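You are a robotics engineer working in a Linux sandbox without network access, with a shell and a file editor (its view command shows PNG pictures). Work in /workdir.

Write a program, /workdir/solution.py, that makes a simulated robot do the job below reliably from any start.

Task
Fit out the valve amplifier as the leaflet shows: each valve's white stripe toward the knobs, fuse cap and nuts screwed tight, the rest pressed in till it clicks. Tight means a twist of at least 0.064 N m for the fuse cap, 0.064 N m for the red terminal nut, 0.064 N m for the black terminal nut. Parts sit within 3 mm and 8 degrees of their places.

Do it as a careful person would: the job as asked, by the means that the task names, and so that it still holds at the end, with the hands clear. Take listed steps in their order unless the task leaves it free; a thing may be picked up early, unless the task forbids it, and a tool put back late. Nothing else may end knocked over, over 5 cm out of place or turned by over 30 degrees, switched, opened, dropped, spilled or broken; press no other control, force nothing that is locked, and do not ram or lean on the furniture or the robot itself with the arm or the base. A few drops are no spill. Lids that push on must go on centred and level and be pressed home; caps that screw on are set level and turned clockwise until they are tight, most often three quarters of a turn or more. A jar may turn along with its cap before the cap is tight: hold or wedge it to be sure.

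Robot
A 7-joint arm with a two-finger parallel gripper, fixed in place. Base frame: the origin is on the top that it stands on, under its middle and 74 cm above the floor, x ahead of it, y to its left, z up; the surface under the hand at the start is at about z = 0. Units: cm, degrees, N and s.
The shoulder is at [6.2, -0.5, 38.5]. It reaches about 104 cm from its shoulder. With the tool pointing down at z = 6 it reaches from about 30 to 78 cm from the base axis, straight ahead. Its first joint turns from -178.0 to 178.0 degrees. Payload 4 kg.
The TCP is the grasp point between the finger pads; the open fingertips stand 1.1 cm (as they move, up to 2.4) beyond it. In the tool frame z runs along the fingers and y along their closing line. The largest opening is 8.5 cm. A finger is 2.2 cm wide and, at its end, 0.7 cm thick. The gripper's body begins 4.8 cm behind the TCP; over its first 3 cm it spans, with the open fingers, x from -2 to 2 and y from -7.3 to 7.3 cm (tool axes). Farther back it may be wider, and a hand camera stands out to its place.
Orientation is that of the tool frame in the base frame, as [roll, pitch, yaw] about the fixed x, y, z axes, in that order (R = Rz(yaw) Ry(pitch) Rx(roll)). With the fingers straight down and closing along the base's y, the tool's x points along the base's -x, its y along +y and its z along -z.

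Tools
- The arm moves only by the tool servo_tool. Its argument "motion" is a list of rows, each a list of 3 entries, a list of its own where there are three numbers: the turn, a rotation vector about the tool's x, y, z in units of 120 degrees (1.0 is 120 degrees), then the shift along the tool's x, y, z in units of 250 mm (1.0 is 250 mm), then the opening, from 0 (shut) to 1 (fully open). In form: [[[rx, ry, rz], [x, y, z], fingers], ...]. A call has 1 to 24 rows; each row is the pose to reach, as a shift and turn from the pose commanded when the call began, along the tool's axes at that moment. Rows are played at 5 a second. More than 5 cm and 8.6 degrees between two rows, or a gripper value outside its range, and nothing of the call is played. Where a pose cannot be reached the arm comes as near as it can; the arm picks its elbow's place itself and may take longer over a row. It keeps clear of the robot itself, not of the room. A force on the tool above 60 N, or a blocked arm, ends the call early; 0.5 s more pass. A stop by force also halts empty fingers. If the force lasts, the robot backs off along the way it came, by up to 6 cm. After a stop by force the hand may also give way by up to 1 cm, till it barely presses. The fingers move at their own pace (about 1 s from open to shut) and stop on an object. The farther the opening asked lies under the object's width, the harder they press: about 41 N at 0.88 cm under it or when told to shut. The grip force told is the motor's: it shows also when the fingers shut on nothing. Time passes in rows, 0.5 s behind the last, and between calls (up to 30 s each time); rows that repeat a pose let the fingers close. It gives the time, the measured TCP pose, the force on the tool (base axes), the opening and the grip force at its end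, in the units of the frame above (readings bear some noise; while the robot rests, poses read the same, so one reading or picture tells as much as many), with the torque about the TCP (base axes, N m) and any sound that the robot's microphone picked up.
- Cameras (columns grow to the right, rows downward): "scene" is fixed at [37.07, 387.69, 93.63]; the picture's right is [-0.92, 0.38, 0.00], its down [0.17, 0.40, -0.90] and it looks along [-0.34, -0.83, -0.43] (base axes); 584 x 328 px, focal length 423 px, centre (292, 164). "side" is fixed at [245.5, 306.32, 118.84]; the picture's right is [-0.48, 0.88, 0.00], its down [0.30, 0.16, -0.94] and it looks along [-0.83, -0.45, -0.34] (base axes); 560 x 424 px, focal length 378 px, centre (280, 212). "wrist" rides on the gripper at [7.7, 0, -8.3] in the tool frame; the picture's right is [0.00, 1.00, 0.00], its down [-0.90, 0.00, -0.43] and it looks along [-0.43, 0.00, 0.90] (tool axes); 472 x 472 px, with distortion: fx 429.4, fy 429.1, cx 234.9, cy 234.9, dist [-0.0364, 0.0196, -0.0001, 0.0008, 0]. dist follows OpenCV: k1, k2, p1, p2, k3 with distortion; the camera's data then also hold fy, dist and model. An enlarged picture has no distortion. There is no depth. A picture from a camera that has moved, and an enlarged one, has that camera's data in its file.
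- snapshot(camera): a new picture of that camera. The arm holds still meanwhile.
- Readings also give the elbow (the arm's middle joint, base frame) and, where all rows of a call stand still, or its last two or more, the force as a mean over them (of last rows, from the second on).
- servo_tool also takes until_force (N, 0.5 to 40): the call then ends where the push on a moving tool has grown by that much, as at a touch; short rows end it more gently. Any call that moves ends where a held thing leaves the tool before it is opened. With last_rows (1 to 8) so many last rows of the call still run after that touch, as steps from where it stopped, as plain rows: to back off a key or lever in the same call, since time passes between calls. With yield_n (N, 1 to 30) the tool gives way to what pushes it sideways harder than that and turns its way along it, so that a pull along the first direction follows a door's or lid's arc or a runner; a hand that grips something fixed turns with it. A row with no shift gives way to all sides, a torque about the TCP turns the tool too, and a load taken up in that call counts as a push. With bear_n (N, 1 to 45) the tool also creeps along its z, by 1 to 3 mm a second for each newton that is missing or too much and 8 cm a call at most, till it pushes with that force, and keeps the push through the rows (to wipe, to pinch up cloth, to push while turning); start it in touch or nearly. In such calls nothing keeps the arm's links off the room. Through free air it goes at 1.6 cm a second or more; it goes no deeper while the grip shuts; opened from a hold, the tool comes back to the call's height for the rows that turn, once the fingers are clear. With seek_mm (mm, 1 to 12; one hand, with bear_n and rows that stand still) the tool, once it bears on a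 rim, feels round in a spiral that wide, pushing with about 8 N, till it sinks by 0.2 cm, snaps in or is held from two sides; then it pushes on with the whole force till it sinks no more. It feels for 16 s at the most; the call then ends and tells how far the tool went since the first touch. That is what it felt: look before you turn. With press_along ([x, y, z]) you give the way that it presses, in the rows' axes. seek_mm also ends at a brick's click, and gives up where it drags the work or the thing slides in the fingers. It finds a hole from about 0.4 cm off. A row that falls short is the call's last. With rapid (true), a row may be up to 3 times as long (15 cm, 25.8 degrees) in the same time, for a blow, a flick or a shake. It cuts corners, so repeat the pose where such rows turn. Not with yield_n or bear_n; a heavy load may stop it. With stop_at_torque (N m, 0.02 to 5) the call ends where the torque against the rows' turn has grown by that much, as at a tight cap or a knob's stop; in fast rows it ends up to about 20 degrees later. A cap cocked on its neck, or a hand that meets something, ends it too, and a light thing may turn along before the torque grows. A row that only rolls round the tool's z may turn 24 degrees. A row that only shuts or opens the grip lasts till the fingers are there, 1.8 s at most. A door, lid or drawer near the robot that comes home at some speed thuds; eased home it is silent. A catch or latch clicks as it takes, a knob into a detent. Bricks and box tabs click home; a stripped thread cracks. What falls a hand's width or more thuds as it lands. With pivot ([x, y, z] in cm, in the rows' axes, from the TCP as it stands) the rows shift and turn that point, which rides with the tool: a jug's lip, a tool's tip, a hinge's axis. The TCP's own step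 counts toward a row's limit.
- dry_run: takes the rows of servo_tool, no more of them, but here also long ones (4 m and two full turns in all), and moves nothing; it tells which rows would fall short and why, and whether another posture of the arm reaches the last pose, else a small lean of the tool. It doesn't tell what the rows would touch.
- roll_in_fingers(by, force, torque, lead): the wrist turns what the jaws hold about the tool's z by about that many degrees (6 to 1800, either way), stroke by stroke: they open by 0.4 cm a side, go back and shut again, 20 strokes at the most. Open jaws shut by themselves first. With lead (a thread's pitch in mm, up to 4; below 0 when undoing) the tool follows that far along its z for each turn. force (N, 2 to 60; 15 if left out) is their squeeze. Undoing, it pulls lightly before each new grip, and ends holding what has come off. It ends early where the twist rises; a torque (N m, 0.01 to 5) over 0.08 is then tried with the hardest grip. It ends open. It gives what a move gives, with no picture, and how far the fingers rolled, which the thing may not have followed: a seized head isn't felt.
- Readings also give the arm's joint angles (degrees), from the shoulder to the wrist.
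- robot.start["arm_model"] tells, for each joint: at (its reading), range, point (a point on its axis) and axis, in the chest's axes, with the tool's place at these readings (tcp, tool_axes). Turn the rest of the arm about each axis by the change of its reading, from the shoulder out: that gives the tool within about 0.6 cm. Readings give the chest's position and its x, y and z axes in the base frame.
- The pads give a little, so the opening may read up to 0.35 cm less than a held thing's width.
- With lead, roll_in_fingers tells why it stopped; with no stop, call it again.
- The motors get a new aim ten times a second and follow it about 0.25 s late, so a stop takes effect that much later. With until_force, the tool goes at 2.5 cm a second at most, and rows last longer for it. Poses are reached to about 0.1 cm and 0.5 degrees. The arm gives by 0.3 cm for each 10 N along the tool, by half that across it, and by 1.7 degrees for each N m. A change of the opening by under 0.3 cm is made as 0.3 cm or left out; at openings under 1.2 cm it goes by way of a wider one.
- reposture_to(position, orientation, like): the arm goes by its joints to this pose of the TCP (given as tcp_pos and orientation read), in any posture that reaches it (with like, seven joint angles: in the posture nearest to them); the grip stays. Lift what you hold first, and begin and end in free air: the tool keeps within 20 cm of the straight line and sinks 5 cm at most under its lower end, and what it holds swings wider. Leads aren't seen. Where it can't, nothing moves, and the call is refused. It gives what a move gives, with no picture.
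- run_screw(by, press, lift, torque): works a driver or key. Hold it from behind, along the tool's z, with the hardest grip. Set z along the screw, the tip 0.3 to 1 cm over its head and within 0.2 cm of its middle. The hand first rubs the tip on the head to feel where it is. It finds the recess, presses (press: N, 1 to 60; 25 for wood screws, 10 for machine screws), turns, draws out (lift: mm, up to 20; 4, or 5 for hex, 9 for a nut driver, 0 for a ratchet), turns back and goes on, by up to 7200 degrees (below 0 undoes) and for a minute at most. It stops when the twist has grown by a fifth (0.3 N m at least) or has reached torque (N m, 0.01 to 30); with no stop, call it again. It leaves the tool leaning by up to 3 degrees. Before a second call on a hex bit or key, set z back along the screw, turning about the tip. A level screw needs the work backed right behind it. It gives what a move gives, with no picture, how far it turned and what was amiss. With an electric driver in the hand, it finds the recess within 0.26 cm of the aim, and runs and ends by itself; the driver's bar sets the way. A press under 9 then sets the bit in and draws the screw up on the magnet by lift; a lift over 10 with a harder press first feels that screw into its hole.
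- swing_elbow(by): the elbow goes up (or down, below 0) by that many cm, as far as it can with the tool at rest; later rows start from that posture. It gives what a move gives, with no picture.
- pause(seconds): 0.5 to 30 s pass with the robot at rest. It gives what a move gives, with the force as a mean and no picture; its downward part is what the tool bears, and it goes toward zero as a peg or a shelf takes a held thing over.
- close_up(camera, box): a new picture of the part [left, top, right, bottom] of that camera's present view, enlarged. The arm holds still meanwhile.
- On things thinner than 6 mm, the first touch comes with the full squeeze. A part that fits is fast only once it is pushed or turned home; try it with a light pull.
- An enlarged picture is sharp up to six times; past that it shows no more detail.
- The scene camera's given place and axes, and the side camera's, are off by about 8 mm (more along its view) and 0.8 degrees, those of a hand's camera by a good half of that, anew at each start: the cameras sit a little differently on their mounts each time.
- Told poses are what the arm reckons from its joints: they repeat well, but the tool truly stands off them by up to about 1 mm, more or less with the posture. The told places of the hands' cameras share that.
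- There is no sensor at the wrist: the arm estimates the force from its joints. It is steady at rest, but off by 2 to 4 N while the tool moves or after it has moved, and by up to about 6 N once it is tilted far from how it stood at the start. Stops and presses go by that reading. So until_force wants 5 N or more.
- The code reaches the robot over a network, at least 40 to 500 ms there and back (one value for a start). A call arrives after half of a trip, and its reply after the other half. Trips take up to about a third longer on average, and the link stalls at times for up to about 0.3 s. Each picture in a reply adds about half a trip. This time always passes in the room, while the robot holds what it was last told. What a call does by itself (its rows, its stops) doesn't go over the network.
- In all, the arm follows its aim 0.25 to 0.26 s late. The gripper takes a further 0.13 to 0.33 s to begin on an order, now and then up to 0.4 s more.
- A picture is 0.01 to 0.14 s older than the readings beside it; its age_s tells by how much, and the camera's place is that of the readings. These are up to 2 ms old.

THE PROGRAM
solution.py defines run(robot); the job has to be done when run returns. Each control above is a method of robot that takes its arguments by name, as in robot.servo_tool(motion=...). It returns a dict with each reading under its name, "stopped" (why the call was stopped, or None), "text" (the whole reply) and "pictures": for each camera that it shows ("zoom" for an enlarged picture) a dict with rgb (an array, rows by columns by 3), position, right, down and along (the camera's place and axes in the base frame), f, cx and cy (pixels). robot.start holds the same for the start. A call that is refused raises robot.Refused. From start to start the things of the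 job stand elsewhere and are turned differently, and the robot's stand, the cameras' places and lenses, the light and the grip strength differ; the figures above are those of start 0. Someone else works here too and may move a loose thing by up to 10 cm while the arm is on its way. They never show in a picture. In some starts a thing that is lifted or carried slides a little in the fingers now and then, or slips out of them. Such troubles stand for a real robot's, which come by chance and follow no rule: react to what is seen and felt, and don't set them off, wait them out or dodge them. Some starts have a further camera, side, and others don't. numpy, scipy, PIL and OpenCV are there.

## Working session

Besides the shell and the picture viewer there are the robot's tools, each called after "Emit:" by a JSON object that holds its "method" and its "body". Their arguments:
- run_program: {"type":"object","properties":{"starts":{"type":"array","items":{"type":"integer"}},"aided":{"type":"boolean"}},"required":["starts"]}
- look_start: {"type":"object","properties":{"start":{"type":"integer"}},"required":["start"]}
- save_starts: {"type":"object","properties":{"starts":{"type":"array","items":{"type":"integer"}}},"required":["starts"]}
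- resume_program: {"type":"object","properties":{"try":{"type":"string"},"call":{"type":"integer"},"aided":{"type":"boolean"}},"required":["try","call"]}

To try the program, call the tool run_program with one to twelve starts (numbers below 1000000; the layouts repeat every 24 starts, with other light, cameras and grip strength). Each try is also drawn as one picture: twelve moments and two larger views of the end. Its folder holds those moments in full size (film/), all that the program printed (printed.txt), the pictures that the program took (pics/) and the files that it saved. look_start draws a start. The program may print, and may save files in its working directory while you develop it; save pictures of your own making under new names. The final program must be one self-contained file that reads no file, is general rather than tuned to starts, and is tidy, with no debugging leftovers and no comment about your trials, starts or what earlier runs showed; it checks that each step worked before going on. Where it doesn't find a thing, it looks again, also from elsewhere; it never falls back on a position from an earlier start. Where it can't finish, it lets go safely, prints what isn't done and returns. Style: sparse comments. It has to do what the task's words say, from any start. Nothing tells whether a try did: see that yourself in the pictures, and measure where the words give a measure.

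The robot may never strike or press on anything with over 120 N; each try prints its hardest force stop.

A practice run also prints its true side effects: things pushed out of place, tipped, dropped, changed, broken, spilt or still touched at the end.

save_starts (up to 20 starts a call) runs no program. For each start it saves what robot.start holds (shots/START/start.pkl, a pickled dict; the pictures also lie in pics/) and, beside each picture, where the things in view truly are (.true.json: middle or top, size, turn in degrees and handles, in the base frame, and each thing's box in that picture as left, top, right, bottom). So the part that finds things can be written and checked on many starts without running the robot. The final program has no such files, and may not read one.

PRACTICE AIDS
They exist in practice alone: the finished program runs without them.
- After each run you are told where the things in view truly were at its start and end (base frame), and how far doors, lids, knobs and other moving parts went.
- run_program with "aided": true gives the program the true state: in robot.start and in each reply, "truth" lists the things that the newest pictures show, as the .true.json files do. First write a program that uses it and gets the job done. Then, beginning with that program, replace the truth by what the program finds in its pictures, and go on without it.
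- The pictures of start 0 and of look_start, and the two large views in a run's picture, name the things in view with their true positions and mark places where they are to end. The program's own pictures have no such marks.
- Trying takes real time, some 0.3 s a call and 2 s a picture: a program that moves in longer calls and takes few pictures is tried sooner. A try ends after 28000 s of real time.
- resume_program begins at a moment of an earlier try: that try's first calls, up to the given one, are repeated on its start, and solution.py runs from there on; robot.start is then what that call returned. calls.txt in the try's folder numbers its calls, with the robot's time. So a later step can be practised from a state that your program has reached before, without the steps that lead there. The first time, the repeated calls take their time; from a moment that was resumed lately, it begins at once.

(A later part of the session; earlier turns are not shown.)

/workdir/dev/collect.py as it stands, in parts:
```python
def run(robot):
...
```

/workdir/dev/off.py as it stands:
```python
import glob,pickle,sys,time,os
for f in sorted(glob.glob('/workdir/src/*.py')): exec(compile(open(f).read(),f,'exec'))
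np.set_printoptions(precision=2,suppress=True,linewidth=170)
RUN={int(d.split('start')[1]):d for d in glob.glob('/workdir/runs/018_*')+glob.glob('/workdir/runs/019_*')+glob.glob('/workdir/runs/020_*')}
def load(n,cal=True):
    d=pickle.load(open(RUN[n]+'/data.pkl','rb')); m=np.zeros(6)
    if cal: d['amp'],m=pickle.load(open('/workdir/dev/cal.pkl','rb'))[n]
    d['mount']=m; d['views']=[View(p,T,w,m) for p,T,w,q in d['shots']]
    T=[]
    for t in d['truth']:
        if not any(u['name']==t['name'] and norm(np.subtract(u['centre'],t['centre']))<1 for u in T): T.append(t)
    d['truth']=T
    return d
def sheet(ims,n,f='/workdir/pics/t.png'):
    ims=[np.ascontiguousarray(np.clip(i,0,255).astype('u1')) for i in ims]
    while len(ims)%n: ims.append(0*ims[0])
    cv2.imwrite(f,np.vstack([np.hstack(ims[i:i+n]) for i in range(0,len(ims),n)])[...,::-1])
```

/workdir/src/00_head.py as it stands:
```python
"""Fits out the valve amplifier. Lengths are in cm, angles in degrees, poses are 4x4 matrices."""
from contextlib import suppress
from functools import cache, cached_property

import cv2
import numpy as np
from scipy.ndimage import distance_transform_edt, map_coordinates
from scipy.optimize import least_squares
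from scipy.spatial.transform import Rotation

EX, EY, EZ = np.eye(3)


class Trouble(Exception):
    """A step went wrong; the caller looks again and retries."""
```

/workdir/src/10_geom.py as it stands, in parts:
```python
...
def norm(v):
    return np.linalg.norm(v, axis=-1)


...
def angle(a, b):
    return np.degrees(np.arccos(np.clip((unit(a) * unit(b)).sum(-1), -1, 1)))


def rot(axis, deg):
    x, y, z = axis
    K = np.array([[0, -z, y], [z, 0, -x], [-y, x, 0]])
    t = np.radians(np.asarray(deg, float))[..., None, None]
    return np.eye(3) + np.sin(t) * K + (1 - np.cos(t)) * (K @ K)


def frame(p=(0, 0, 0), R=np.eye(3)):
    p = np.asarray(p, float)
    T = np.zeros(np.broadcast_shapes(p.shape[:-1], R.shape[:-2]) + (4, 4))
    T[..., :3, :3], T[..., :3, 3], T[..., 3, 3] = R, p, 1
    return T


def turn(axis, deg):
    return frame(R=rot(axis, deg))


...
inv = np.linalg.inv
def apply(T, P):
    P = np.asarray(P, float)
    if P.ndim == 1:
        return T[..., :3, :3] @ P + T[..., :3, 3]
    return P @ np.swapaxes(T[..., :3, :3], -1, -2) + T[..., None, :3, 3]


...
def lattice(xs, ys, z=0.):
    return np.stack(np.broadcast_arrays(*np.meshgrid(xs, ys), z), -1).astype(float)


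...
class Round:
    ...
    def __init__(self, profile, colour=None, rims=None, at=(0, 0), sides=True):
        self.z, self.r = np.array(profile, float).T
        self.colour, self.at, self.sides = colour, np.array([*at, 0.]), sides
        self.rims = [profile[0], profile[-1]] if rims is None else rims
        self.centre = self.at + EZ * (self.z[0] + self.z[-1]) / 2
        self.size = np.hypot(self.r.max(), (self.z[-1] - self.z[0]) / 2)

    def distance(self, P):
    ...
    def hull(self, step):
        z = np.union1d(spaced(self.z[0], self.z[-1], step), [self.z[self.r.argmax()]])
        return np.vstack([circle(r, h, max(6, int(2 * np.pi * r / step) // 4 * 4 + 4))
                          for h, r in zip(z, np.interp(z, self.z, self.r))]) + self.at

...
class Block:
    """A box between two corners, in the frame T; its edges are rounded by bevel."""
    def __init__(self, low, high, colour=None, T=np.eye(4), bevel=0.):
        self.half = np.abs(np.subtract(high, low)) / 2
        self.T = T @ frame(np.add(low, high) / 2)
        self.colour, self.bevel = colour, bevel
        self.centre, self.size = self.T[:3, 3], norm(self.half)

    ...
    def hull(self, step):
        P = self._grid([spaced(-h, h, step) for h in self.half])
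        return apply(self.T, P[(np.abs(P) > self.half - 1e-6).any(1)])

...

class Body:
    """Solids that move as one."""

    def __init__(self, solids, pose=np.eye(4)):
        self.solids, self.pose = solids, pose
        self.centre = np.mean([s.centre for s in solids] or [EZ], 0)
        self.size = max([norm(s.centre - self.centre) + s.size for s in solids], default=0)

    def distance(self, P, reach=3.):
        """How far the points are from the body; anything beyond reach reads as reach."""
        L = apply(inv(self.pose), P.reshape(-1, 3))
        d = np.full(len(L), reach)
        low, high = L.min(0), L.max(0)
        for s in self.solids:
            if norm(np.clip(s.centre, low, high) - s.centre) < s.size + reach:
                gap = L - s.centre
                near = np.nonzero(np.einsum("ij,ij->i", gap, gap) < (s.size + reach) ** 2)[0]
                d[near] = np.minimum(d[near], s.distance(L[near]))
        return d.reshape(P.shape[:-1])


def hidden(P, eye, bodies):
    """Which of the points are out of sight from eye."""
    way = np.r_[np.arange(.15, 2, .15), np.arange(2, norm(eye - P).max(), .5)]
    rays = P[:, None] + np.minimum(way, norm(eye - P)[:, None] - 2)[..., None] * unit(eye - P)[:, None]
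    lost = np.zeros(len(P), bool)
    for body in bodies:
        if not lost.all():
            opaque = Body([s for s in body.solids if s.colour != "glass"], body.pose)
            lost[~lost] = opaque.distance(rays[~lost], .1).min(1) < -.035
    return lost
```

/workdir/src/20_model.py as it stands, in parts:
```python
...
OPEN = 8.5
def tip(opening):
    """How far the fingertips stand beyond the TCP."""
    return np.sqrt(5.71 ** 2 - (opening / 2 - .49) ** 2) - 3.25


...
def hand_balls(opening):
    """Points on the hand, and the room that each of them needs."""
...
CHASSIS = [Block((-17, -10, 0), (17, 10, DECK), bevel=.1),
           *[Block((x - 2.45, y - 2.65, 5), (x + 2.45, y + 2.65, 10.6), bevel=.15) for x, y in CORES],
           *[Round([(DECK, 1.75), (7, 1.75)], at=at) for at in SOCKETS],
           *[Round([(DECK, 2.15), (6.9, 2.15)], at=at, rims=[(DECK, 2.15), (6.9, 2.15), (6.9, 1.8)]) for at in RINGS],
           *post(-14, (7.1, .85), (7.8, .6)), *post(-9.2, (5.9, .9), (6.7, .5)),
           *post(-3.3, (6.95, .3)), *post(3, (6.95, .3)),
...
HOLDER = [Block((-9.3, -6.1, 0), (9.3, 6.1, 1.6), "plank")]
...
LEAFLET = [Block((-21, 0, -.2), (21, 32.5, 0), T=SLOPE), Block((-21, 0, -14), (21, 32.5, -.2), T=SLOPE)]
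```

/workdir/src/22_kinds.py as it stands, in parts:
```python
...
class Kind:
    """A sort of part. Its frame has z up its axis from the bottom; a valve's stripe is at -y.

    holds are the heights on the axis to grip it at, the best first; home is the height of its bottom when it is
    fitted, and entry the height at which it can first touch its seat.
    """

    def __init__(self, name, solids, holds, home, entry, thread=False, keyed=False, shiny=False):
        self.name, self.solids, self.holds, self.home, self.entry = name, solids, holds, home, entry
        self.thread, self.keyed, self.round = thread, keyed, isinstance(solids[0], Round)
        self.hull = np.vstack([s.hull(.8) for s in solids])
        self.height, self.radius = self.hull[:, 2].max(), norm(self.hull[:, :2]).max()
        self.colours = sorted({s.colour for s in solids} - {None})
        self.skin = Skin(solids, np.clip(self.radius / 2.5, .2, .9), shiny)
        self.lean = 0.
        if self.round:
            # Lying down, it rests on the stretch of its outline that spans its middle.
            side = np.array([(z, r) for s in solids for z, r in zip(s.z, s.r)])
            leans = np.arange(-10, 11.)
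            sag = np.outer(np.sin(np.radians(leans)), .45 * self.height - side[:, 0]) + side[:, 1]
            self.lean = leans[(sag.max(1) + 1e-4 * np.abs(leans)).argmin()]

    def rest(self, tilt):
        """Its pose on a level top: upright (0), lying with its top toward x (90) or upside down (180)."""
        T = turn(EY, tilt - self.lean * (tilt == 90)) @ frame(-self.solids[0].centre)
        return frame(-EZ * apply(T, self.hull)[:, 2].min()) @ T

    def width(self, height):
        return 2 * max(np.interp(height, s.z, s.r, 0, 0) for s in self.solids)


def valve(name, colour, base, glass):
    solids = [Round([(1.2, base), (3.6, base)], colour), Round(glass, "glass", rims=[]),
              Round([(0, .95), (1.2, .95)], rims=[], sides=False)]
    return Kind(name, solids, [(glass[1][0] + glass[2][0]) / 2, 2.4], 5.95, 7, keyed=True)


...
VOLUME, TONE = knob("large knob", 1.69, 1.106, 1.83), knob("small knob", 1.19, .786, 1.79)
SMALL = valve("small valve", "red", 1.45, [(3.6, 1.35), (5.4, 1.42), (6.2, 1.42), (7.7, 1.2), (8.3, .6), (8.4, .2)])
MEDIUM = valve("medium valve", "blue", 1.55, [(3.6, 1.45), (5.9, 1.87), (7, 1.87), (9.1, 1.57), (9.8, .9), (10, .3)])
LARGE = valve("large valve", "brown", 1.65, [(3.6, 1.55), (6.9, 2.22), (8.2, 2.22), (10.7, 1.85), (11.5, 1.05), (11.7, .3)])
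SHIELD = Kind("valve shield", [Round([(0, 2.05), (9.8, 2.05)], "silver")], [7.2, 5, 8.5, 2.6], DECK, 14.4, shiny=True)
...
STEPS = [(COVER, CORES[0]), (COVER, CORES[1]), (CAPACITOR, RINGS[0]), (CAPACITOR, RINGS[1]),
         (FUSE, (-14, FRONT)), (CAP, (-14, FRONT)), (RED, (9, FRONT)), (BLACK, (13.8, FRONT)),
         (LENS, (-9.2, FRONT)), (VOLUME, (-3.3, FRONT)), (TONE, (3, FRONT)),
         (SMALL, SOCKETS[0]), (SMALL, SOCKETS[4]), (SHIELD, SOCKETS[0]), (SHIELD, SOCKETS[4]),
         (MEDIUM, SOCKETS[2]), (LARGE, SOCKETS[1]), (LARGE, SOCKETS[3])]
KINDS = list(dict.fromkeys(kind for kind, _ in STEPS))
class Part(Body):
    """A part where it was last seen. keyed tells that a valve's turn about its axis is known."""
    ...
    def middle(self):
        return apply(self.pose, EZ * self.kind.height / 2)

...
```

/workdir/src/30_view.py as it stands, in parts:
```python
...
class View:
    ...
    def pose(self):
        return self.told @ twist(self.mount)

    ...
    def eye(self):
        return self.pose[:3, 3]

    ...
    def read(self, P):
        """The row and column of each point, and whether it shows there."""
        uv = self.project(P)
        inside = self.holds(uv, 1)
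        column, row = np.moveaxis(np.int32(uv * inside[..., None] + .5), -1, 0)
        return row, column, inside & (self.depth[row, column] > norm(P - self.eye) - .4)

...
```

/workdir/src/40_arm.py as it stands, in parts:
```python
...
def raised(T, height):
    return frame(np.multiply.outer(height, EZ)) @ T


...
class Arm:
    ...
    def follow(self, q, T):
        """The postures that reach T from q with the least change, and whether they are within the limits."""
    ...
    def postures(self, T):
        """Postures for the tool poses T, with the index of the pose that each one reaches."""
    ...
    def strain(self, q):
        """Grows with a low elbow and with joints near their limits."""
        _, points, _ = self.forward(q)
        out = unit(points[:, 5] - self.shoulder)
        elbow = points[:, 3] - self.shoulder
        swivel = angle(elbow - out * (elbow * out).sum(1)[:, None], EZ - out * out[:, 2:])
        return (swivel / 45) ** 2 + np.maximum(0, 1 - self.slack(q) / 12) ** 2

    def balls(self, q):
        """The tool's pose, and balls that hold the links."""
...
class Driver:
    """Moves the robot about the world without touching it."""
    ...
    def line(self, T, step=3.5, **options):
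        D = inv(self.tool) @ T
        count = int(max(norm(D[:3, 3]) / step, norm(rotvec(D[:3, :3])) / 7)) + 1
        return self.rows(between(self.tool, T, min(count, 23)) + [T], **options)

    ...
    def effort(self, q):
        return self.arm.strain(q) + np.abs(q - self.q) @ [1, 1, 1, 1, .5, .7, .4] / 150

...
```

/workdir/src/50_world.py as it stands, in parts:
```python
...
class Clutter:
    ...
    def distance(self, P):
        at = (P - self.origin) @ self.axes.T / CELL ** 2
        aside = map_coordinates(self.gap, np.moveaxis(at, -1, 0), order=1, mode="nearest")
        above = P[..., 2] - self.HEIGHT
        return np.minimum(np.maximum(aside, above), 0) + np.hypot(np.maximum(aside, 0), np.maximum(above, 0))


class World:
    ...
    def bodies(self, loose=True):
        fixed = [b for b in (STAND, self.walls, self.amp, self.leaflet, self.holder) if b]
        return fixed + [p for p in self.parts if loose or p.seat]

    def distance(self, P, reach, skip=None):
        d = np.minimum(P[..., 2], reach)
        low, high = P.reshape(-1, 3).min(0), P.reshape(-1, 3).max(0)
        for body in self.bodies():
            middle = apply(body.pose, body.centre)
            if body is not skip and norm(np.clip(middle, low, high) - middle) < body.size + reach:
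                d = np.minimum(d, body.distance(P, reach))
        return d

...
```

View /workdir/pics/t.png

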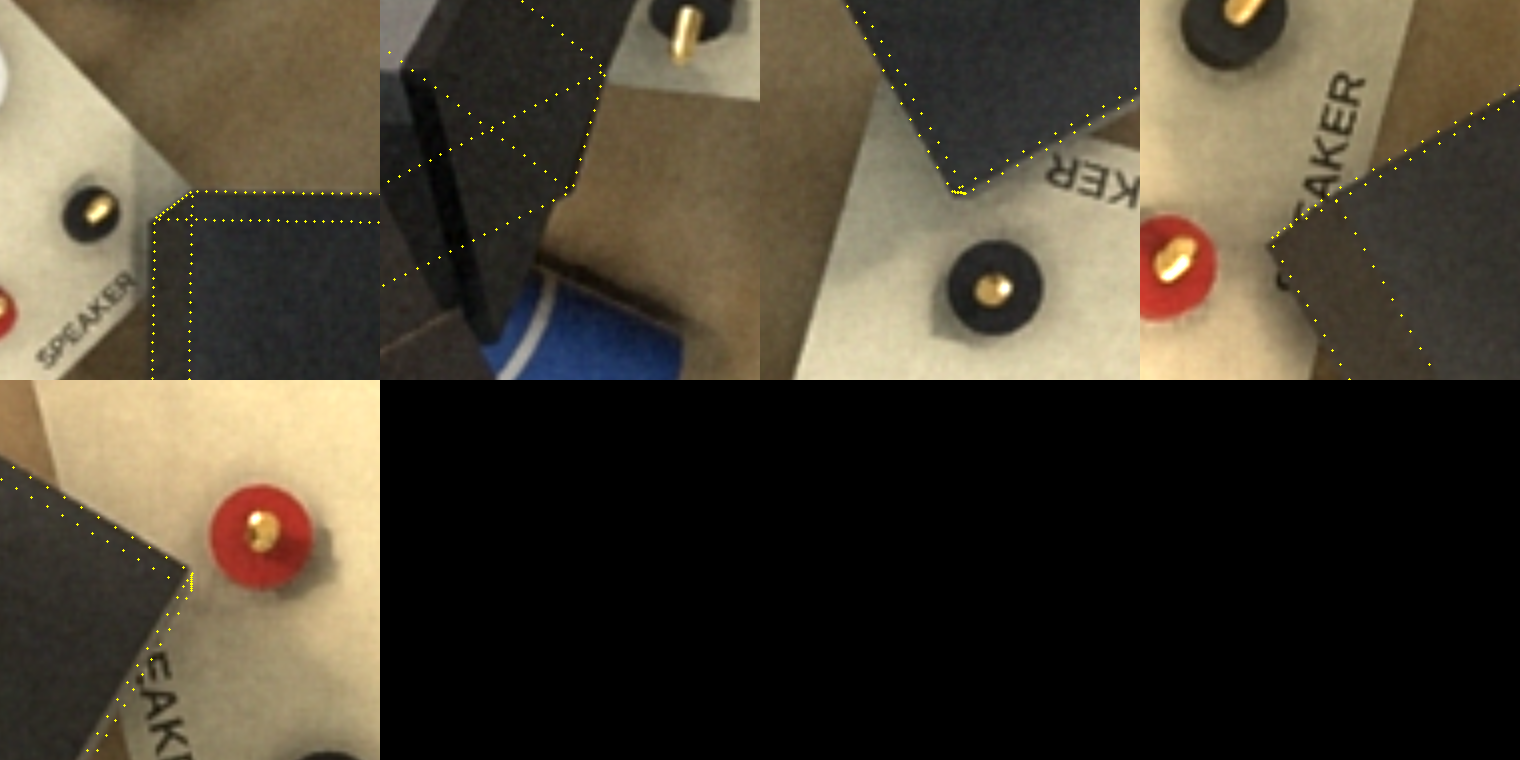

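```bash
cd /workdir && export OMP_NUM_THREADS=1 OPENBLAS_NUM_THREADS=1 && python3 - <<'E'
import re
p='src/22_kinds.py'; s=open(p).read()
s=s.replace('''        self.lean = 0.
        if self.round:
            # Lying down, it rests on the stretch of its outline that spans its middle.
            side = np.array([(z, r) for s in solids for z, r in zip(s.z, s.r)])
            leans = np.arange(-10, 11.)
            sag = np.outer(np.sin(np.radians(leans)), .45 * self.height - side[:, 0]) + side[:, 1]
            self.lean = leans[(sag.max(1) + 1e-4 * np.abs(leans)).argmin()]
''','''        self.spins = np.arange(0, 360, 18 if keyed else 15 if self.round else 180)
''')
s=s.replace('''fitted, and entry the height at which it can first touch its seat.
''','''fitted, and entry the height at which it can first touch its seat. Lying down, its top is raised by lean.
''')
s=s.replace("thread=False, keyed=False, shiny=False):","thread=False, keyed=False, shiny=False, lean=0):")
s=s.replace("self.thread, self.keyed, self.round = thread, keyed, isinstance(solids[0], Round)","self.thread, self.keyed, self.lean, self.round = thread, keyed, lean, isinstance(solids[0], Round)")
s=s.replace("def valve(name, colour, base, glass):","def valve(name, colour, base, lean, glass):").replace("7, keyed=True)","7, keyed=True, lean=lean)")
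s=s.replace('"red", 1.45, [','"red", 1.45, -1, [').replace('"blue", 1.55, [','"blue", 1.55, 2, [').replace('"brown", 1.65, [','"brown", 1.65, 4.5,\n              [')
s=s.replace('''    def width(self, height):
        return 2 * max(np.interp(height, s.z, s.r, 0, 0) for s in self.solids)''','''    def width(self, height, spin):
        if self.round:
            return 2 * max(np.interp(height, s.z, s.r, 0, 0) for s in self.solids)
        return 2 * self.solids[0].half[0 if spin else 1]''')
open(p,'w').write(s)
p='src/00_head.py'; s=open(p).read()
s=s.replace("from contextlib","from collections import namedtuple\nfrom contextlib").replace("cached_property\n","cached_property\nfrom itertools import product\n")
open(p,'w').write(s)
E
cat > src/65_plan.py <<'E'
# ---------------------------------------------------------------- choosing a grip

Hold = namedtuple("Hold", "cost tool width")
Stance = namedtuple("Stance", "cost tool opening rise posture")
Plan = namedtuple("Plan", "cost hold taking leaving goal")
CLEAR = 13.5


@cache
def holds(kind):
    """The grips on a part, as the tool's pose in its frame; they lean about the closing line."""
    tall = kind.height > 4
    depths = (1.6, 1, .55) if tall else (.65, .4, .15)
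    leans = np.array([0, 10, 20, 30, 45, 60, 75, 90, 105, 120] if tall else [0, 10, 18, 24, 30, 37, 45, 60, 90])
    found = []
    for (k, height), (j, depth), lean, aside, spin in product(enumerate(kind.holds), enumerate(depths), {*leans, *-leans},
                                                              (0, -.4, .4) if kind.thread else (0,), (0, 90)[:2 - kind.round]):
        width = kind.width(height, spin)
        tool = frame(EZ * height, rot(EZ, spin) @ rot(EY, 180 + lean)) @ frame((aside, 0, depth - tip(width)))
        P, margins = hand_balls(round(width, 1))
        if (Body(kind.solids).distance(apply(tool, P)) > 2 * margins - .4).all():
            found.append(Hold(1.5 * k + .6 * j + 2 * abs(aside) + .3 * (lean < 0), tool, width))
    return found


def crowding(world, tools, opening, rises, part, skip):
    """Grows as the hand, on its way down to each of the tool poses, comes near things; infinite where it touches."""
    P, margins = hand_balls(round(opening, 1))
    W = apply(raised(tools[:, None], np.array(rises)), P)
    spare = world.distance(W, 1.6, skip) - margins
    cost = (np.maximum(1 - spare / .7, 0) ** 2).sum(2).max(1) / 6
    cost += 1.5 * np.maximum(.25 - world.clutter.distance(W[:, 0]), 0).sum(1)
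    if part:
        spare = np.minimum(spare, part.distance(W, 1.6) - margins)
    return np.where(spare.min((1, 2)) > 0, cost, np.inf)


def hold_tools(part, hold, ease):
    """The tool's pose at each spin of the hold about the part's axis, and a cost for leaning by more than ease."""
    tools = part.pose @ turn(EZ, part.kind.spins) @ hold.tool
    lean, roll = angle(tools[:, :3, 2], -EZ), 90 - angle(tools[:, :3, 1], EZ)
    return tools, np.where((lean < 92) & (np.abs(roll) < 40), (lean / ease) ** 2 + (roll / 18) ** 2, np.inf)


def stances(drive, part, hold, ease, skip):
    """The best way to come down on the part with the hold, for each of its spins."""
    world, arm = drive.world, drive.arm
    tools, costs = hold_tools(part, hold, ease)
    found = [Stance(np.inf, *[None] * 4)] * len(tools)
    left = np.nonzero(costs < np.inf)[0]
    if len(left):
        costs[left] += crowding(world, tools[left], hold.width, [0], None, skip)
        left = left[costs[left] < np.inf]
    if len(left):
        openings = np.minimum(hold.width + np.array([2.2, 1.2, .6]), OPEN)
        options = [crowding(world, tools[left], w, [0, 1.5, 3.5, 6, 9], part, skip) + extra
                   for w, extra in zip(openings, (0, .4, 1.5))]
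        costs[left] += np.min(options, 0)
        openings = dict(zip(left, openings[np.argmin(options, 0)]))
        left = left[costs[left] < np.inf]
    if len(left):
        k, low = arm.postures(tools[left])
        k, high, good = left[k], low, True
        lowest = apply(tools[k], hand_balls(round(hold.width, 1))[0])[..., 2].min(1, initial=99)
        lowest = np.minimum(lowest, apply(part.pose, part.kind.hull)[:, 2].min())
        rise = max(CLEAR, part.kind.entry + 2.5) - lowest
        for share in (.25, .5, .75, 1):
            high, fine = arm.follow(high, raised(tools[k], share * rise))
            good &= fine
        for q in (low, high) if len(k) else ():
            good &= world.room(*arm.balls(q)[1:]) > 0
        total = np.where(good, costs[k] + arm.strain(low) + drive.effort(high) / 4, np.inf)
        for n in np.argsort(-total):
            found[k[n]] = Stance(total[n], tools[k[n]], openings[k[n]], rise[n], high[n])
    return found


def plan(drive, part, goals, fitting, limit=np.inf):
    """The cheapest grip that takes the part to one of the goals, if it costs less than limit."""
    kind, best = part.kind, None
    ease = 22 if fitting else 50
    options = [(hold.cost + hold_tools(part, hold, 50)[1].min() + hold_tools(goal, hold, ease)[1].min(), hold, goal)
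               for hold in holds(kind) for goal in goals]
    for least, hold, goal in sorted(options, key=lambda option: option[0]):
        if least + (1.5 if best else 0) >= limit:
            break
        taking = stances(drive, part, hold, 50, part)
        if hold.cost + min(s.cost for s in taking) >= limit:
            continue
        leaving = stances(drive, goal, hold, ease, part)
        first, second = (np.array([s.cost for s in ends]) for ends in (taking, leaving))
        if fitting and kind.thread:
            second += sum(np.roll(second == np.inf, k) * (3, 1, .3)[abs(k) - 1] for k in (-3, -2, -1, 1, 2, 3))
        costs = hold.cost + first[:, None] + second
        if fitting and kind.keyed:
            # The glass has flats, and the jaws hold it best on those.
            costs = np.where(np.eye(len(costs)), costs + .7 * (kind.spins % 36 == 0), np.inf)
        a, b = np.unravel_index(costs.argmin(), costs.shape)
        if costs[a, b] < limit:
            limit, best = costs[a, b], Plan(costs[a, b], hold, taking[a], leaving[b], goal)
    return best


def open_spot(world, skip):
    """The place on the bench with the most room round it, at an easy reach."""
    cells = apply(world.amp.pose, lattice(np.arange(-52, 36, 2), np.arange(-30, 32, 2)).reshape(-1, 3)) * [1, 1, 0]
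    room = np.min([world.distance(cells + z * EZ + [0, 0, 0], 14, skip, floor=False) for z in (1, 8)], 0)
    room = np.minimum(room, 1.5 * world.clutter.distance(cells + EZ) + 1)
    return cells[(room - np.abs(norm(cells - 6 * EX) - 45) / 8).argmax()]
E
python3 - <<'E'
p='/workdir/src/50_world.py'; s=open(p).read()
s=s.replace('''    def distance(self, P, reach, skip=None):
        d = np.minimum(P[..., 2], reach)''','''    def distance(self, P, reach, skip=None, floor=True):
        d = np.minimum(P[..., 2] if floor else np.full(P.shape[:-1], np.inf), reach)''')
open(p,'w').write(s)
p='/workdir/src/65_plan.py'; s=open(p).read()
s=s.replace("cells + z * EZ + [0, 0, 0]","cells + z * EZ")
open(p,'w').write(s)
E
cat > dev/tplan.py <<'E'
exec(open('/workdir/dev/off.py').read())
K={k.name:k for k in KINDS}; TP=pickle.load(open('/workdir/dev/truepose.pkl','rb'))
def mk(n):
    w,=pickle.load(open(f'/tmp/w{n}.pkl','rb')); d=load(n)
    w.parts=[Part(K[a],T) for a,T in TP[n]]
    for t in d['truth']:
        if t['name']=='valve holder': w.holder=Body(HOLDER,frame([*t['centre'][:2],0],rot(EZ,t['yaw'])))
    class R: start=d['start']
    return Driver(R,w),w
def desc(p): 
    return 'none' if not p else '%.1f h%.1f lean%d/%d o+%.1f'%(p.cost,apply(p.hold.tool,EZ*(tip(p.hold.width)-1))[2],angle(p.taking.tool[:3,2],-EZ),angle(p.leaving.tool[:3,2],-EZ),p.taking.opening-p.hold.width)
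if __name__=='__main__':
  for n in map(int,sys.argv[1:]):
    dr,w=mk(n); print('==',n)
    for kind,at in STEPS:
        t0=time.time(); part=[p for p in w.parts if p.kind is kind and not p.seat][0]
        goal=Part(kind,w.amp.pose@frame((*at,kind.home))); o=[]
        for _ in range(3):
            p=plan(dr,part,[goal],True,8 if part.tilt>45 else np.inf) if part.tilt<45 or not kind.keyed else None
            if p: o.append('SEAT '+desc(p)); break
            spot=open_spot(w,part)
            p=plan(dr,part,[Part(kind,frame(spot)@turn(EZ,77)@kind.rest(0))],False) or plan(dr,part,[Part(kind,frame(spot)@turn(EZ,a)@kind.rest(90)) for a in(0,90,180,270)],False)
            o.append(('via ' if p and p.goal.tilt<45 else 'LAY ')+desc(p))
            if not p: break
            part.pose=p.goal.pose
        part.pose=goal.pose; part.seat=at
        if os.environ.get('V') or not p or max(float(x.split()[1]) for x in o)>9 or len(o)>2: print(' ',kind.name,'%.0fs'%(time.time()-t0),o,flush=True)
E
V=1 timeout 500 python3 dev/tplan.py 0
```

```text
== 0
  transformer cover 5s ['SEAT 5.7 h5.0 lean0/0 o+2.2']
  transformer cover 3s ['SEAT 6.1 h5.0 lean9/9 o+2.2']
  capacitor 6s ['LAY none']
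  capacitor 2s ['via 6.2 h4.1 lean21/75 o+2.2', 'SEAT 1.4 h4.0 lean0/0 o+2.2']
  fuse 4s ['SEAT 2.4 h3.3 lean0/0 o+2.2']
  fuse cap 2s ['SEAT 1.5 h1.6 lean9/10 o+2.2']
  red terminal nut 16s ['SEAT 5.2 h1.7 lean24/23 o+2.2']
  black terminal nut 4s ['SEAT 6.0 h1.7 lean24/24 o+2.2']
  lamp lens 5s ['SEAT 3.7 h1.5 lean9/10 o+2.2']
  large knob 5s ['SEAT 3.6 h1.8 lean17/18 o+2.2']
  small knob 4s ['SEAT 3.7 h1.8 lean17/18 o+2.2']
  small valve 7s ['LAY 4.4 h2.3 lean14/13 o+2.2', 'via 4.2 h6.0 lean31/59 o+2.2', 'SEAT 0.7 h5.2 lean0/0 o+2.2']
  small valve 5s ['LAY 2.5 h5.7 lean13/13 o+2.2', 'via 4.2 h6.0 lean31/59 o+2.2', 'SEAT 1.5 h5.2 lean9/9 o+2.2']
  valve shield 3s ['via 5.6 h7.3 lean21/75 o+2.2', 'SEAT 1.7 h7.7 lean0/0 o+2.2']
  valve shield 1s ['SEAT 5.4 h7.2 lean59/29 o+2.2']
  medium valve 6s ['LAY 6.3 h2.4 lean18/1 o+1.2', 'via 3.3 h6.5 lean43/44 o+2.2', 'SEAT 1.1 h5.9 lean9/10 o+2.2']
  large valve 1s ['SEAT 1.1 h7.0 lean0/0 o+2.2']
  large valve 5s ['via 3.6 h7.1 lean41/44 o+2.2', 'SEAT 2.2 h7.5 lean9/10 o+2.2']
```

```bash
cd /workdir && export OMP_NUM_THREADS=1 OPENBLAS_NUM_THREADS=1 && cat > dev/wmap.py <<'E'
def wmap(w,extra=()):
    C=w.cells; im=np.full(C.shape,200,np.uint8); im[~w.open_bench]=90; im[w.clutter.taken]=(255,80,0)
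    im=cv2.resize(im,None,fx=2,fy=2,interpolation=0)
    for b in list(w.parts)+[w.holder]*bool(w.holder)+list(extra):
        P=apply(inv(w.amp.pose)@b.pose,np.vstack([s.hull(.6) for s in b.solids]))
        cv2.polylines(im,[cv2.convexHull(np.int32((P[:,:2]+[60,40])/CELL*2))],True,(0,0,255),1)
    return im[::-1]
E
cat > /tmp/a.py <<'E'
exec(open('/workdir/dev/tplan.py').read().split("if __name__")[0]); exec(open('/workdir/dev/wmap.py').read())
sheet([wmap(mk(n)[1]) for n in (0,1,4,16,6,10)],3)
E
python3 /tmp/a.py
```

```text
(no output)
```

View /workdir/pics/t.png

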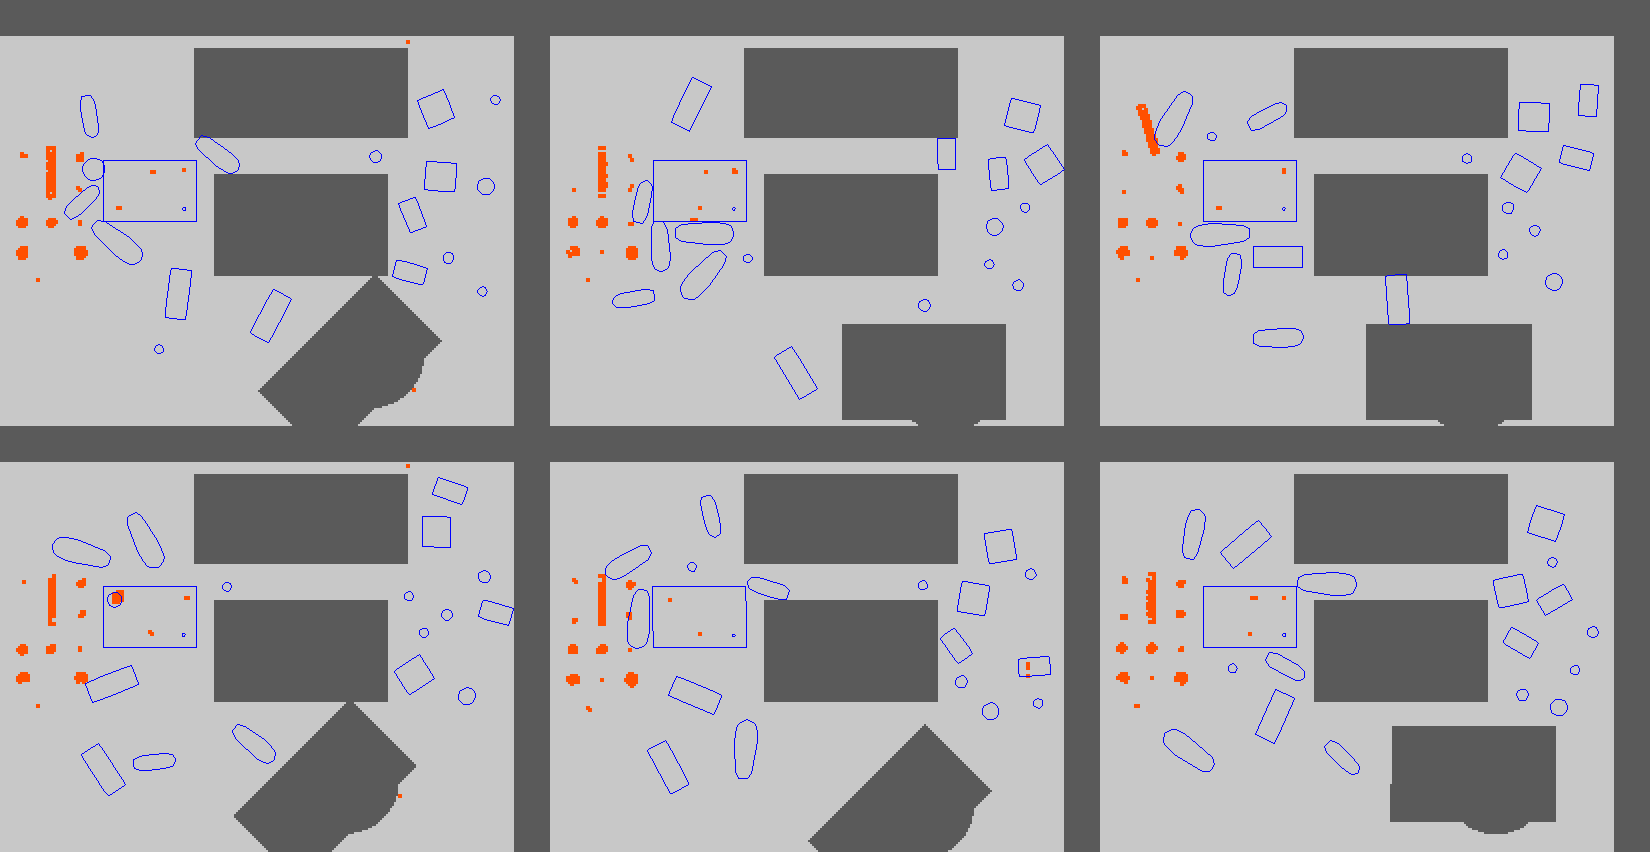

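```bash
cd /workdir && export OMP_NUM_THREADS=1 OPENBLAS_NUM_THREADS=1 && python3 - <<'E'
p='src/10_geom.py'; s=open(p).read()
s=s.replace('''        self.size = np.hypot(self.r.max(), (self.z[-1] - self.z[0]) / 2)
''','''        self.extent = np.array([self.r.max(), self.r.max(), (self.z[-1] - self.z[0]) / 2])
''')
s=s.replace("self.centre, self.size = self.T[:3, 3], norm(self.half)","self.centre, self.extent = self.T[:3, 3], np.abs(self.T[:3, :3]) @ self.half")
a=s.index("class Body:"); b=s.index("def hidden(")
s=s[:a]+'''def within(P, centre, extent):
    """The indices of the points that are inside a box."""
    k = np.nonzero(np.abs(P[:, 2] - centre[2]) < extent[2])[0]
    for j in (0, 1):
        k = k[np.abs(P[k, j] - centre[j]) < extent[j]]
    return k


class Body:
    """Solids that move as one."""

    def __init__(self, solids, pose=np.eye(4)):
        self.solids, self.pose = solids, pose
        corners = np.array([s.centre + side * s.extent for s in solids for side in (-1, 1)] or [EZ])
        self.centre, self.extent = (corners.max(0) + corners.min(0)) / 2, np.ptp(corners, axis=0) / 2

    def distance(self, P, reach=3.):
        """How far the points are from the body; anything beyond reach reads as reach."""
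        flat = P.reshape(-1, 3)
        d = np.full(len(flat), reach, float)
        close = within(flat, apply(self.pose, self.centre), np.abs(self.pose[:3, :3]) @ self.extent + reach)
        if len(close):
            L = apply(inv(self.pose), flat[close])
            for s in self.solids:
                near = within(L, s.centre, s.extent + reach)
                if len(near):
                    d[close[near]] = np.minimum(d[close[near]], s.distance(L[near]))
        return d.reshape(P.shape[:-1])


'''+s[b:]
open(p,'w').write(s)
p='src/50_world.py'; s=open(p).read()
s=s.replace('''        low, high = P.reshape(-1, 3).min(0), P.reshape(-1, 3).max(0)
        for body in self.bodies():
            middle = apply(body.pose, body.centre)
            if body is not skip and norm(np.clip(middle, low, high) - middle) < body.size + reach:
''','''        low, high = np.array([(P[..., k].min(initial=999), P[..., k].max(initial=-999)) for k in range(3)]).T
        for body in self.bodies():
            middle = apply(body.pose, body.centre)
            if body is not skip and norm(np.clip(middle, low, high) - middle) < norm(body.extent) + reach:
''')
open(p,'w').write(s)
p='dev/tplan.py'; s=open(p).read()
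s=s.replace("w,=pickle.load(open(f'/tmp/w{n}.pkl','rb')); d=load(n)","w,=pickle.load(open(f'/tmp/w{n}.pkl','rb')); d=load(n); w.amp=Body(CHASSIS,w.amp.pose); w.leaflet=Body(LEAFLET,w.leaflet.pose); w.walls=Body([Block(-b.half,b.half,T=b.T) for b in w.walls.solids],w.walls.pose)")
open(p,'w').write(s)
E
timeout 500 python3 -m cProfile -s tottime dev/tplan.py 0 | head -30 | cut -c1-150
```

```text
         616339 function calls (599505 primitive calls) in 0.713 seconds

   Ordered by: internal time

   ncalls  tottime  percall  cumtime  percall filename:lineno(function)
    91/88    0.063    0.001    0.068    0.001 {built-in method _imp.create_dynamic}
      505    0.051    0.000    0.051    0.000 {built-in method marshal.loads}
     1000    0.022    0.000    0.022    0.000 {method 'read' of '_io.BufferedReader' objects}
    91/74    0.021    0.000    0.065    0.001 {built-in method _imp.exec_dynamic}
       48    0.021    0.000    0.021    0.000 {built-in method builtins.compile}
  701/113    0.012    0.000    0.039    0.000 _parser.py:511(_parse)
  719/681    0.012    0.000    0.040    0.000 {built-in method builtins.__build_class__}
67896/66574    0.010    0.000    0.011    0.000 {built-in method builtins.len}
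      244    0.010    0.000    0.010    0.000 {built-in method builtins.eval}
 1292/113    0.010    0.000    0.023    0.000 _compiler.py:37(_compile)
     2651    0.009    0.000    0.009    0.000 {built-in method posix.stat}
     1000    0.009    0.000    0.009    0.000 {built-in method _io.open_code}
     1059    0.008    0.000    0.035    0.000 <frozen importlib._bootstrap_external>:1621(find_spec)
      134    0.008    0.000    0.015    0.000 inspect.py:900(cleandoc)
    37446    0.008    0.000    0.008    0.000 {built-in method builtins.isinstance}
     1656    0.007    0.000    0.016    0.000 _docscrape.py:168(_is_at_section)
  540/113    0.007    0.000    0.040    0.000 _parser.py:451(_parse_sub)
     5613    0.007    0.000    0.011    0.000 <frozen importlib._bootstrap_external>:131(_path_join)
     2182    0.007    0.000    0.019    0.000 _docscrape.py:67(read_to_condition)
     1824    0.007    0.000    0.007    0.000 {method 'sub' of 're.Pattern' objects}
    30289    0.007    0.000    0.007    0.000 {method 'append' of 'list' objects}
     1108    0.007    0.000    0.007    0.000 {method 'findall' of 're.Pattern' objects}
 4397/113    0.006    0.000    0.015    0.000 copy.py:119(deepcopy)
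    536/1    0.006    0.000    0.715    0.715 {built-in method builtins.exec}
       41    0.006    0.000    0.010    0.000 __init__.py:358(namedtuple)
```

```bash
cd /workdir && export OMP_NUM_THREADS=1 OPENBLAS_NUM_THREADS=1 && cat > /tmp/a.py <<'E'
exec(open('/workdir/dev/tplan.py').read().split("if __name__")[0])
import cProfile,pstats
dr,w=mk(0)
def f():
  for kind,at in STEPS[:8]:
    part=[p for p in w.parts if p.kind is kind and not p.seat][0]
    plan(dr,part,[Part(kind,w.amp.pose@frame((*at,kind.home)))],True)
cProfile.run('f()','/tmp/prof'); pstats.Stats('/tmp/prof').sort_stats('cumtime').print_stats(22)
E
python3 /tmp/a.py 2>&1 | tail -28 | cut -c1-130
```

```text
   Ordered by: cumulative time
   List reduced from 226 to 22 due to restriction <22>

   ncalls  tottime  percall  cumtime  percall filename:lineno(function)
        1    0.000    0.000   12.551   12.551 {built-in method builtins.exec}
        1    0.000    0.000   12.551   12.551 <string>:1(<module>)
        1    0.000    0.000   12.551   12.551 /tmp/a.py:4(f)
        8    0.012    0.002   12.550    1.569 /workdir/src/65_plan.py:78(plan)
      608    0.101    0.000   11.934    0.020 /workdir/src/65_plan.py:45(stances)
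     1508    0.152    0.000    6.377    0.004 /workdir/src/65_plan.py:26(crowding)
     2086    0.327    0.000    5.364    0.003 /workdir/src/50_world.py:50(distance)
    12997    0.697    0.000    4.266    0.000 /workdir/src/10_geom.py:197(distance)
     1500    0.495    0.000    3.592    0.002 /workdir/src/40_arm.py:34(follow)
     7178    1.210    0.000    2.783    0.000 /workdir/src/40_arm.py:24(forward)
    51954    1.989    0.000    2.307    0.000 /workdir/src/10_geom.py:181(within)
    55940    0.947    0.000    1.219    0.000 /workdir/src/10_geom.py:23(rot)
    71844    1.141    0.000    1.193    0.000 /workdir/src/10_geom.py:52(apply)
      300    0.059    0.000    1.024    0.003 /workdir/src/40_arm.py:48(postures)
   113512    0.121    0.000    0.940    0.000 /workdir/src/10_geom.py:3(norm)
     1508    0.274    0.000    0.694    0.000 /workdir/src/50_world.py:19(distance)
      578    0.005    0.000    0.584    0.001 /workdir/src/50_world.py:62(room)
   154818    0.573    0.000    0.573    0.000 {method 'reduce' of 'numpy.ufunc' objects}
        6    0.024    0.004    0.361    0.060 /workdir/src/65_plan.py:9(holds)
```

```bash
cd /workdir && export OMP_NUM_THREADS=1 OPENBLAS_NUM_THREADS=1 && (timeout 570 python3 dev/tplan.py 0 1 2 3 4 5 6 7 8 9 > /tmp/p1.txt 2>&1 &  timeout 570 python3 dev/tplan.py 10 11 12 13 14 15 16 17 18 19 > /tmp/p2.txt 2>&1; wait); cat /tmp/p1.txt /tmp/p2.txt | tr -d "'" | cut -c1-170
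```

```text
== 0
  capacitor 3s [LAY none]
  small valve 3s [LAY 4.4 h2.3 lean14/13 o+2.2, via 4.2 h6.0 lean31/59 o+2.2, SEAT 0.7 h5.2 lean0/0 o+2.2]
  small valve 2s [LAY 2.5 h5.7 lean13/13 o+2.2, via 4.2 h6.0 lean31/59 o+2.2, SEAT 1.5 h5.2 lean9/9 o+2.2]
  medium valve 2s [LAY 6.3 h2.4 lean18/1 o+1.2, via 3.3 h6.5 lean43/44 o+2.2, SEAT 1.1 h5.9 lean9/10 o+2.2]
== 1
  small knob 3s [LAY none]
  small valve 2s [LAY none]
  small valve 2s [LAY 2.2 h5.8 lean0/0 o+2.2, via 4.7 h6.0 lean30/60 o+2.2, SEAT 1.7 h5.2 lean0/0 o+2.2]
== 2
  capacitor 2s [LAY 1.9 h4.0 lean14/14 o+2.2, via 4.0 h4.0 lean14/75 o+2.2, SEAT 0.9 h4.0 lean0/0 o+2.2]
== 3
  transformer cover 1s [LAY none]
  capacitor 3s [LAY 3.5 h3.9 lean21/14 o+2.2, via 4.2 h4.0 lean14/75 o+2.2, SEAT 1.0 h4.0 lean0/0 o+2.2]
  small valve 2s [LAY none]
== 4
  capacitor 2s [LAY none]
  small valve 2s [LAY 2.7 h5.7 lean14/14 o+2.2, via 4.4 h6.0 lean31/59 o+2.2, SEAT 0.8 h5.2 lean0/0 o+2.2]
== 5
  capacitor 6s [LAY 1.3 h4.0 lean0/0 o+2.2, LAY 1.2 h4.0 lean0/0 o+2.2, LAY 1.2 h4.0 lean0/0 o+2.2]
  capacitor 5s [LAY 4.2 h3.0 lean14/14 o+1.2, LAY 2.0 h4.0 lean14/14 o+2.2, LAY 1.2 h4.0 lean0/0 o+2.2]
  lamp lens 3s [LAY none]
  small knob 3s [LAY none]
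  small valve 2s [LAY 2.1 h5.8 lean0/0 o+2.2, via 4.4 h6.0 lean31/59 o+2.2, SEAT 1.0 h5.2 lean9/9 o+2.2]
  valve shield 6s [LAY 2.6 h7.2 lean30/30 o+2.2, LAY 1.4 h7.2 lean0/0 o+2.2, via 3.2 h7.2 lean30/59 o+2.2]
== 6
  capacitor 4s [LAY 2.7 h4.0 lean14/14 o+2.2, LAY 1.6 h4.0 lean0/0 o+2.2, SEAT 7.5 h4.0 lean45/44 o+2.2]
  small valve 2s [LAY 2.5 h5.9 lean15/15 o+2.2, via 5.7 h6.1 lean45/45 o+2.2, SEAT 0.7 h5.2 lean0/0 o+2.2]
  small valve 4s [LAY 7.5 h2.4 lean18/0 o+2.2, LAY 2.1 h5.8 lean0/0 o+2.2, via 5.7 h6.1 lean45/45 o+2.2]
== 7
  small valve 2s [LAY none]
== 8
  large valve 2s [LAY 3.7 h2.4 lean18/19 o+2.2, via 2.8 h7.2 lean25/59 o+2.2, SEAT 1.2 h7.0 lean0/0 o+2.2]
== 9
  large valve 2s [LAY 2.5 h7.5 lean18/19 o+2.2, via 3.2 h7.2 lean25/59 o+2.2, SEAT 1.3 h7.0 lean0/0 o+2.2]
== 10
  small valve 2s [LAY 2.8 h5.7 lean13/13 o+2.2, via 4.7 h6.0 lean31/59 o+2.2, SEAT 1.0 h5.2 lean0/0 o+2.2]
  small valve 2s [LAY 2.7 h5.7 lean13/13 o+2.2, via 5.0 h6.0 lean31/59 o+2.2, SEAT 2.1 h5.2 lean9/10 o+2.2]
  large valve 2s [LAY 4.7 h2.3 lean18/19 o+2.2, via 2.9 h7.1 lean40/44 o+2.2, SEAT 1.6 h7.0 lean9/9 o+2.2]
== 11
  small valve 1s [LAY none]
== 12
  capacitor 2s [LAY 2.2 h4.0 lean14/14 o+2.2, via 4.8 h4.0 lean14/75 o+2.2, SEAT 1.1 h4.0 lean0/0 o+2.2]
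  black terminal nut 10s [LAY none]
  small valve 1s [LAY none]
  medium valve 1s [LAY none]
== 13
  small valve 1s [LAY none]
  large valve 1s [LAY 2.7 h2.4 lean3/4 o+2.2, via 2.4 h7.1 lean40/44 o+2.2, SEAT 0.3 h7.0 lean0/0 o+2.2]
== 14
  capacitor 6s [LAY 1.4 h4.0 lean0/0 o+2.2, LAY 1.4 h4.0 lean0/0 o+2.2, LAY 1.4 h4.0 lean0/0 o+2.2]
== 15
  black terminal nut 9s [LAY none]
  small valve 3s [LAY 1.9 h5.8 lean0/0 o+2.2, via 4.9 h6.0 lean31/59 o+2.2, SEAT 1.3 h5.2 lean0/0 o+2.2]
== 16
  capacitor 2s [LAY 4.4 h4.1 lean21/14 o+2.2, via 4.6 h4.0 lean14/75 o+2.2, SEAT 1.5 h4.0 lean0/0 o+2.2]
  small valve 2s [LAY 1.9 h5.8 lean0/0 o+2.2, via 5.8 h6.1 lean45/45 o+2.2, SEAT 0.9 h5.2 lean0/0 o+2.2]
  medium valve 2s [LAY 3.0 h6.5 lean32/32 o+2.2, via 3.3 h6.5 lean43/44 o+2.2, SEAT 1.3 h5.9 lean9/9 o+2.2]
== 17
  capacitor 4s [LAY 1.9 h4.0 lean14/14 o+2.2, LAY 2.0 h4.0 lean14/14 o+2.2, LAY 2.0 h4.0 lean14/14 o+2.2]
  capacitor 2s [LAY none]
  valve shield 3s [LAY 2.4 h7.2 lean30/30 o+2.2, via 3.7 h7.2 lean14/75 o+2.2, SEAT 2.1 h7.7 lean0/0 o+2.2]
  large valve 2s [LAY none]
== 18
  capacitor 5s [LAY 9.1 h4.0 lean0/0 o+2.2, SEAT 5.8 h4.0 lean60/29 o+2.2]
  red terminal nut 8s [LAY none]
  small valve 2s [LAY 2.6 h5.8 lean0/0 o+1.2, via 4.1 h6.0 lean31/59 o+2.2, SEAT 1.2 h5.2 lean9/9 o+2.2]
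== 19
  capacitor 6s [LAY 5.9 h2.9 lean14/14 o+1.2, via 5.0 h4.0 lean14/75 o+2.2, SEAT 1.2 h4.0 lean0/0 o+2.2]
```

```bash
cd /workdir && export OMP_NUM_THREADS=1 OPENBLAS_NUM_THREADS=1 && cat > /tmp/a.py <<'E'
exec(open('/workdir/dev/tplan.py').read().split("if __name__")[0]); exec(open('/workdir/dev/wmap.py').read())
cases=[(0,CAPACITOR),(1,TONE),(1,SMALL),(3,COVER),(3,SMALL),(4,CAPACITOR),(5,LENS),(5,TONE),(7,SMALL),(11,SMALL),(12,BLACK),(12,SMALL),(12,MEDIUM),(13,SMALL),(15,BLACK),(17,CAPACITOR),(17,LARGE),(18,RED)]
ims=[]
for n,kind in cases:
    dr,w=mk(n)
    for p in w.parts:
        if KINDS.index(p.kind)<KINDS.index(kind): p.pose=frame((0,0,-50))
    for part in [p for p in w.parts if p.kind is kind]:
        best=min((min(s.cost for s in stances(dr,part,h,50,part)) for h in holds(kind)))
        if best<np.inf: continue
        res=[]
        for h in holds(kind):
            T,c=hold_tools(part,h,50); T=T[c<np.inf]
            if not len(T): continue
            P,m=hand_balls(round(h.width+.6,1)); sp=w.room(apply(T,P),m,part); k,_=dr.arm.postures(T)
            res+=[(sp[i],i in k) for i in range(len(T))]
        res=np.array(res)
        print(n,kind.name,part.middle.round(1),apply(inv(w.amp.pose),part.middle).round(1),round(part.tilt),'spare',res[:,0].max().round(2),'reachable',res[res[:,1]>0,0].max(initial=-9).round(2))
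        im=wmap(w); im=np.ascontiguousarray(np.pad(im,((100,100),(100,100),(0,0)))); u,v=np.int32((apply(inv(w.amp.pose),part.middle)[:2]+[60,40])*5); v=im.shape[0]-200-v
        ims.append(im[v:v+200,u:u+200])
sheet(ims,6)
E
python3 /tmp/a.py 2>&1 | tail -28 | cut -c1-130
```

```text
0 capacitor [  6.2 -17.4   1.8] [22.  -9.3  1.8] 90 spare 0.03 reachable 0.03
1 small valve [35.9 60.5  1.4] [-41.5   4.9   1.4] 91 spare -0.0 reachable -0.21
3 transformer cover [ 23.5 -56.9   2.9] [37.5 30.9  2.9] 0 spare -1.06 reachable -1.06
3 small valve [ 44.1 -13.2   1.4] [-7.9 14.5  1.4] 91 spare -0.44 reachable -0.44
4 capacitor [ 56.  -23.7   1.8] [37.7 25.1  1.8] 90 spare -0.13 reachable -0.13
5 lamp lens [48.8 38.1  0.8] [-24.1  17.8   0.8] 0 spare -0.17 reachable -0.17
5 small knob [ 20.7 -27.    0.9] [ 41.  -10.2   0.9] 0 spare 0.31 reachable 0.14
7 small valve [ 50.9 -11.1   1.4] [-14.1  12.9   1.4] 91 spare -0.45 reachable -0.45
11 small valve [29.2 43.2  1.4] [-24.1  -1.7   1.4] 91 spare -0.42 reachable -0.42
12 black terminal nut [16.2 -7.2  0.9] [  7.6 -14.4   0.9] 0 spare -0.04 reachable -0.38
12 small valve [ 44.7 -20.7   1.4] [-3.  15.3  1.4] 91 spare -0.29 reachable -0.29
12 medium valve [ 51.5 -11.7   1.8] [-14.2  13.7   1.8] 88 spare -0.05 reachable -0.05
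13 small valve [40.4 59.9  1.4] [-40.9   9.4   1.4] 91 spare -0.23 reachable -0.57
15 black terminal nut [  9.8 -16.1   0.9] [ 18.5 -12.6   0.9] 0 spare 0.28 reachable 0.28
17 capacitor [ 22.7 -57.7   1.8] [38.8 25.8  1.8] 90 spare -0.13 reachable -0.13
17 large valve [ 41.2 -22.3   2. ] [ 0.7 13.9  2. ] 86 spare -0.44 reachable -0.44
18 red terminal nut [ 62.6 -10.5   0.9] [24.6 31.5  0.9] 0 spare 0.21 reachable 0.21
```

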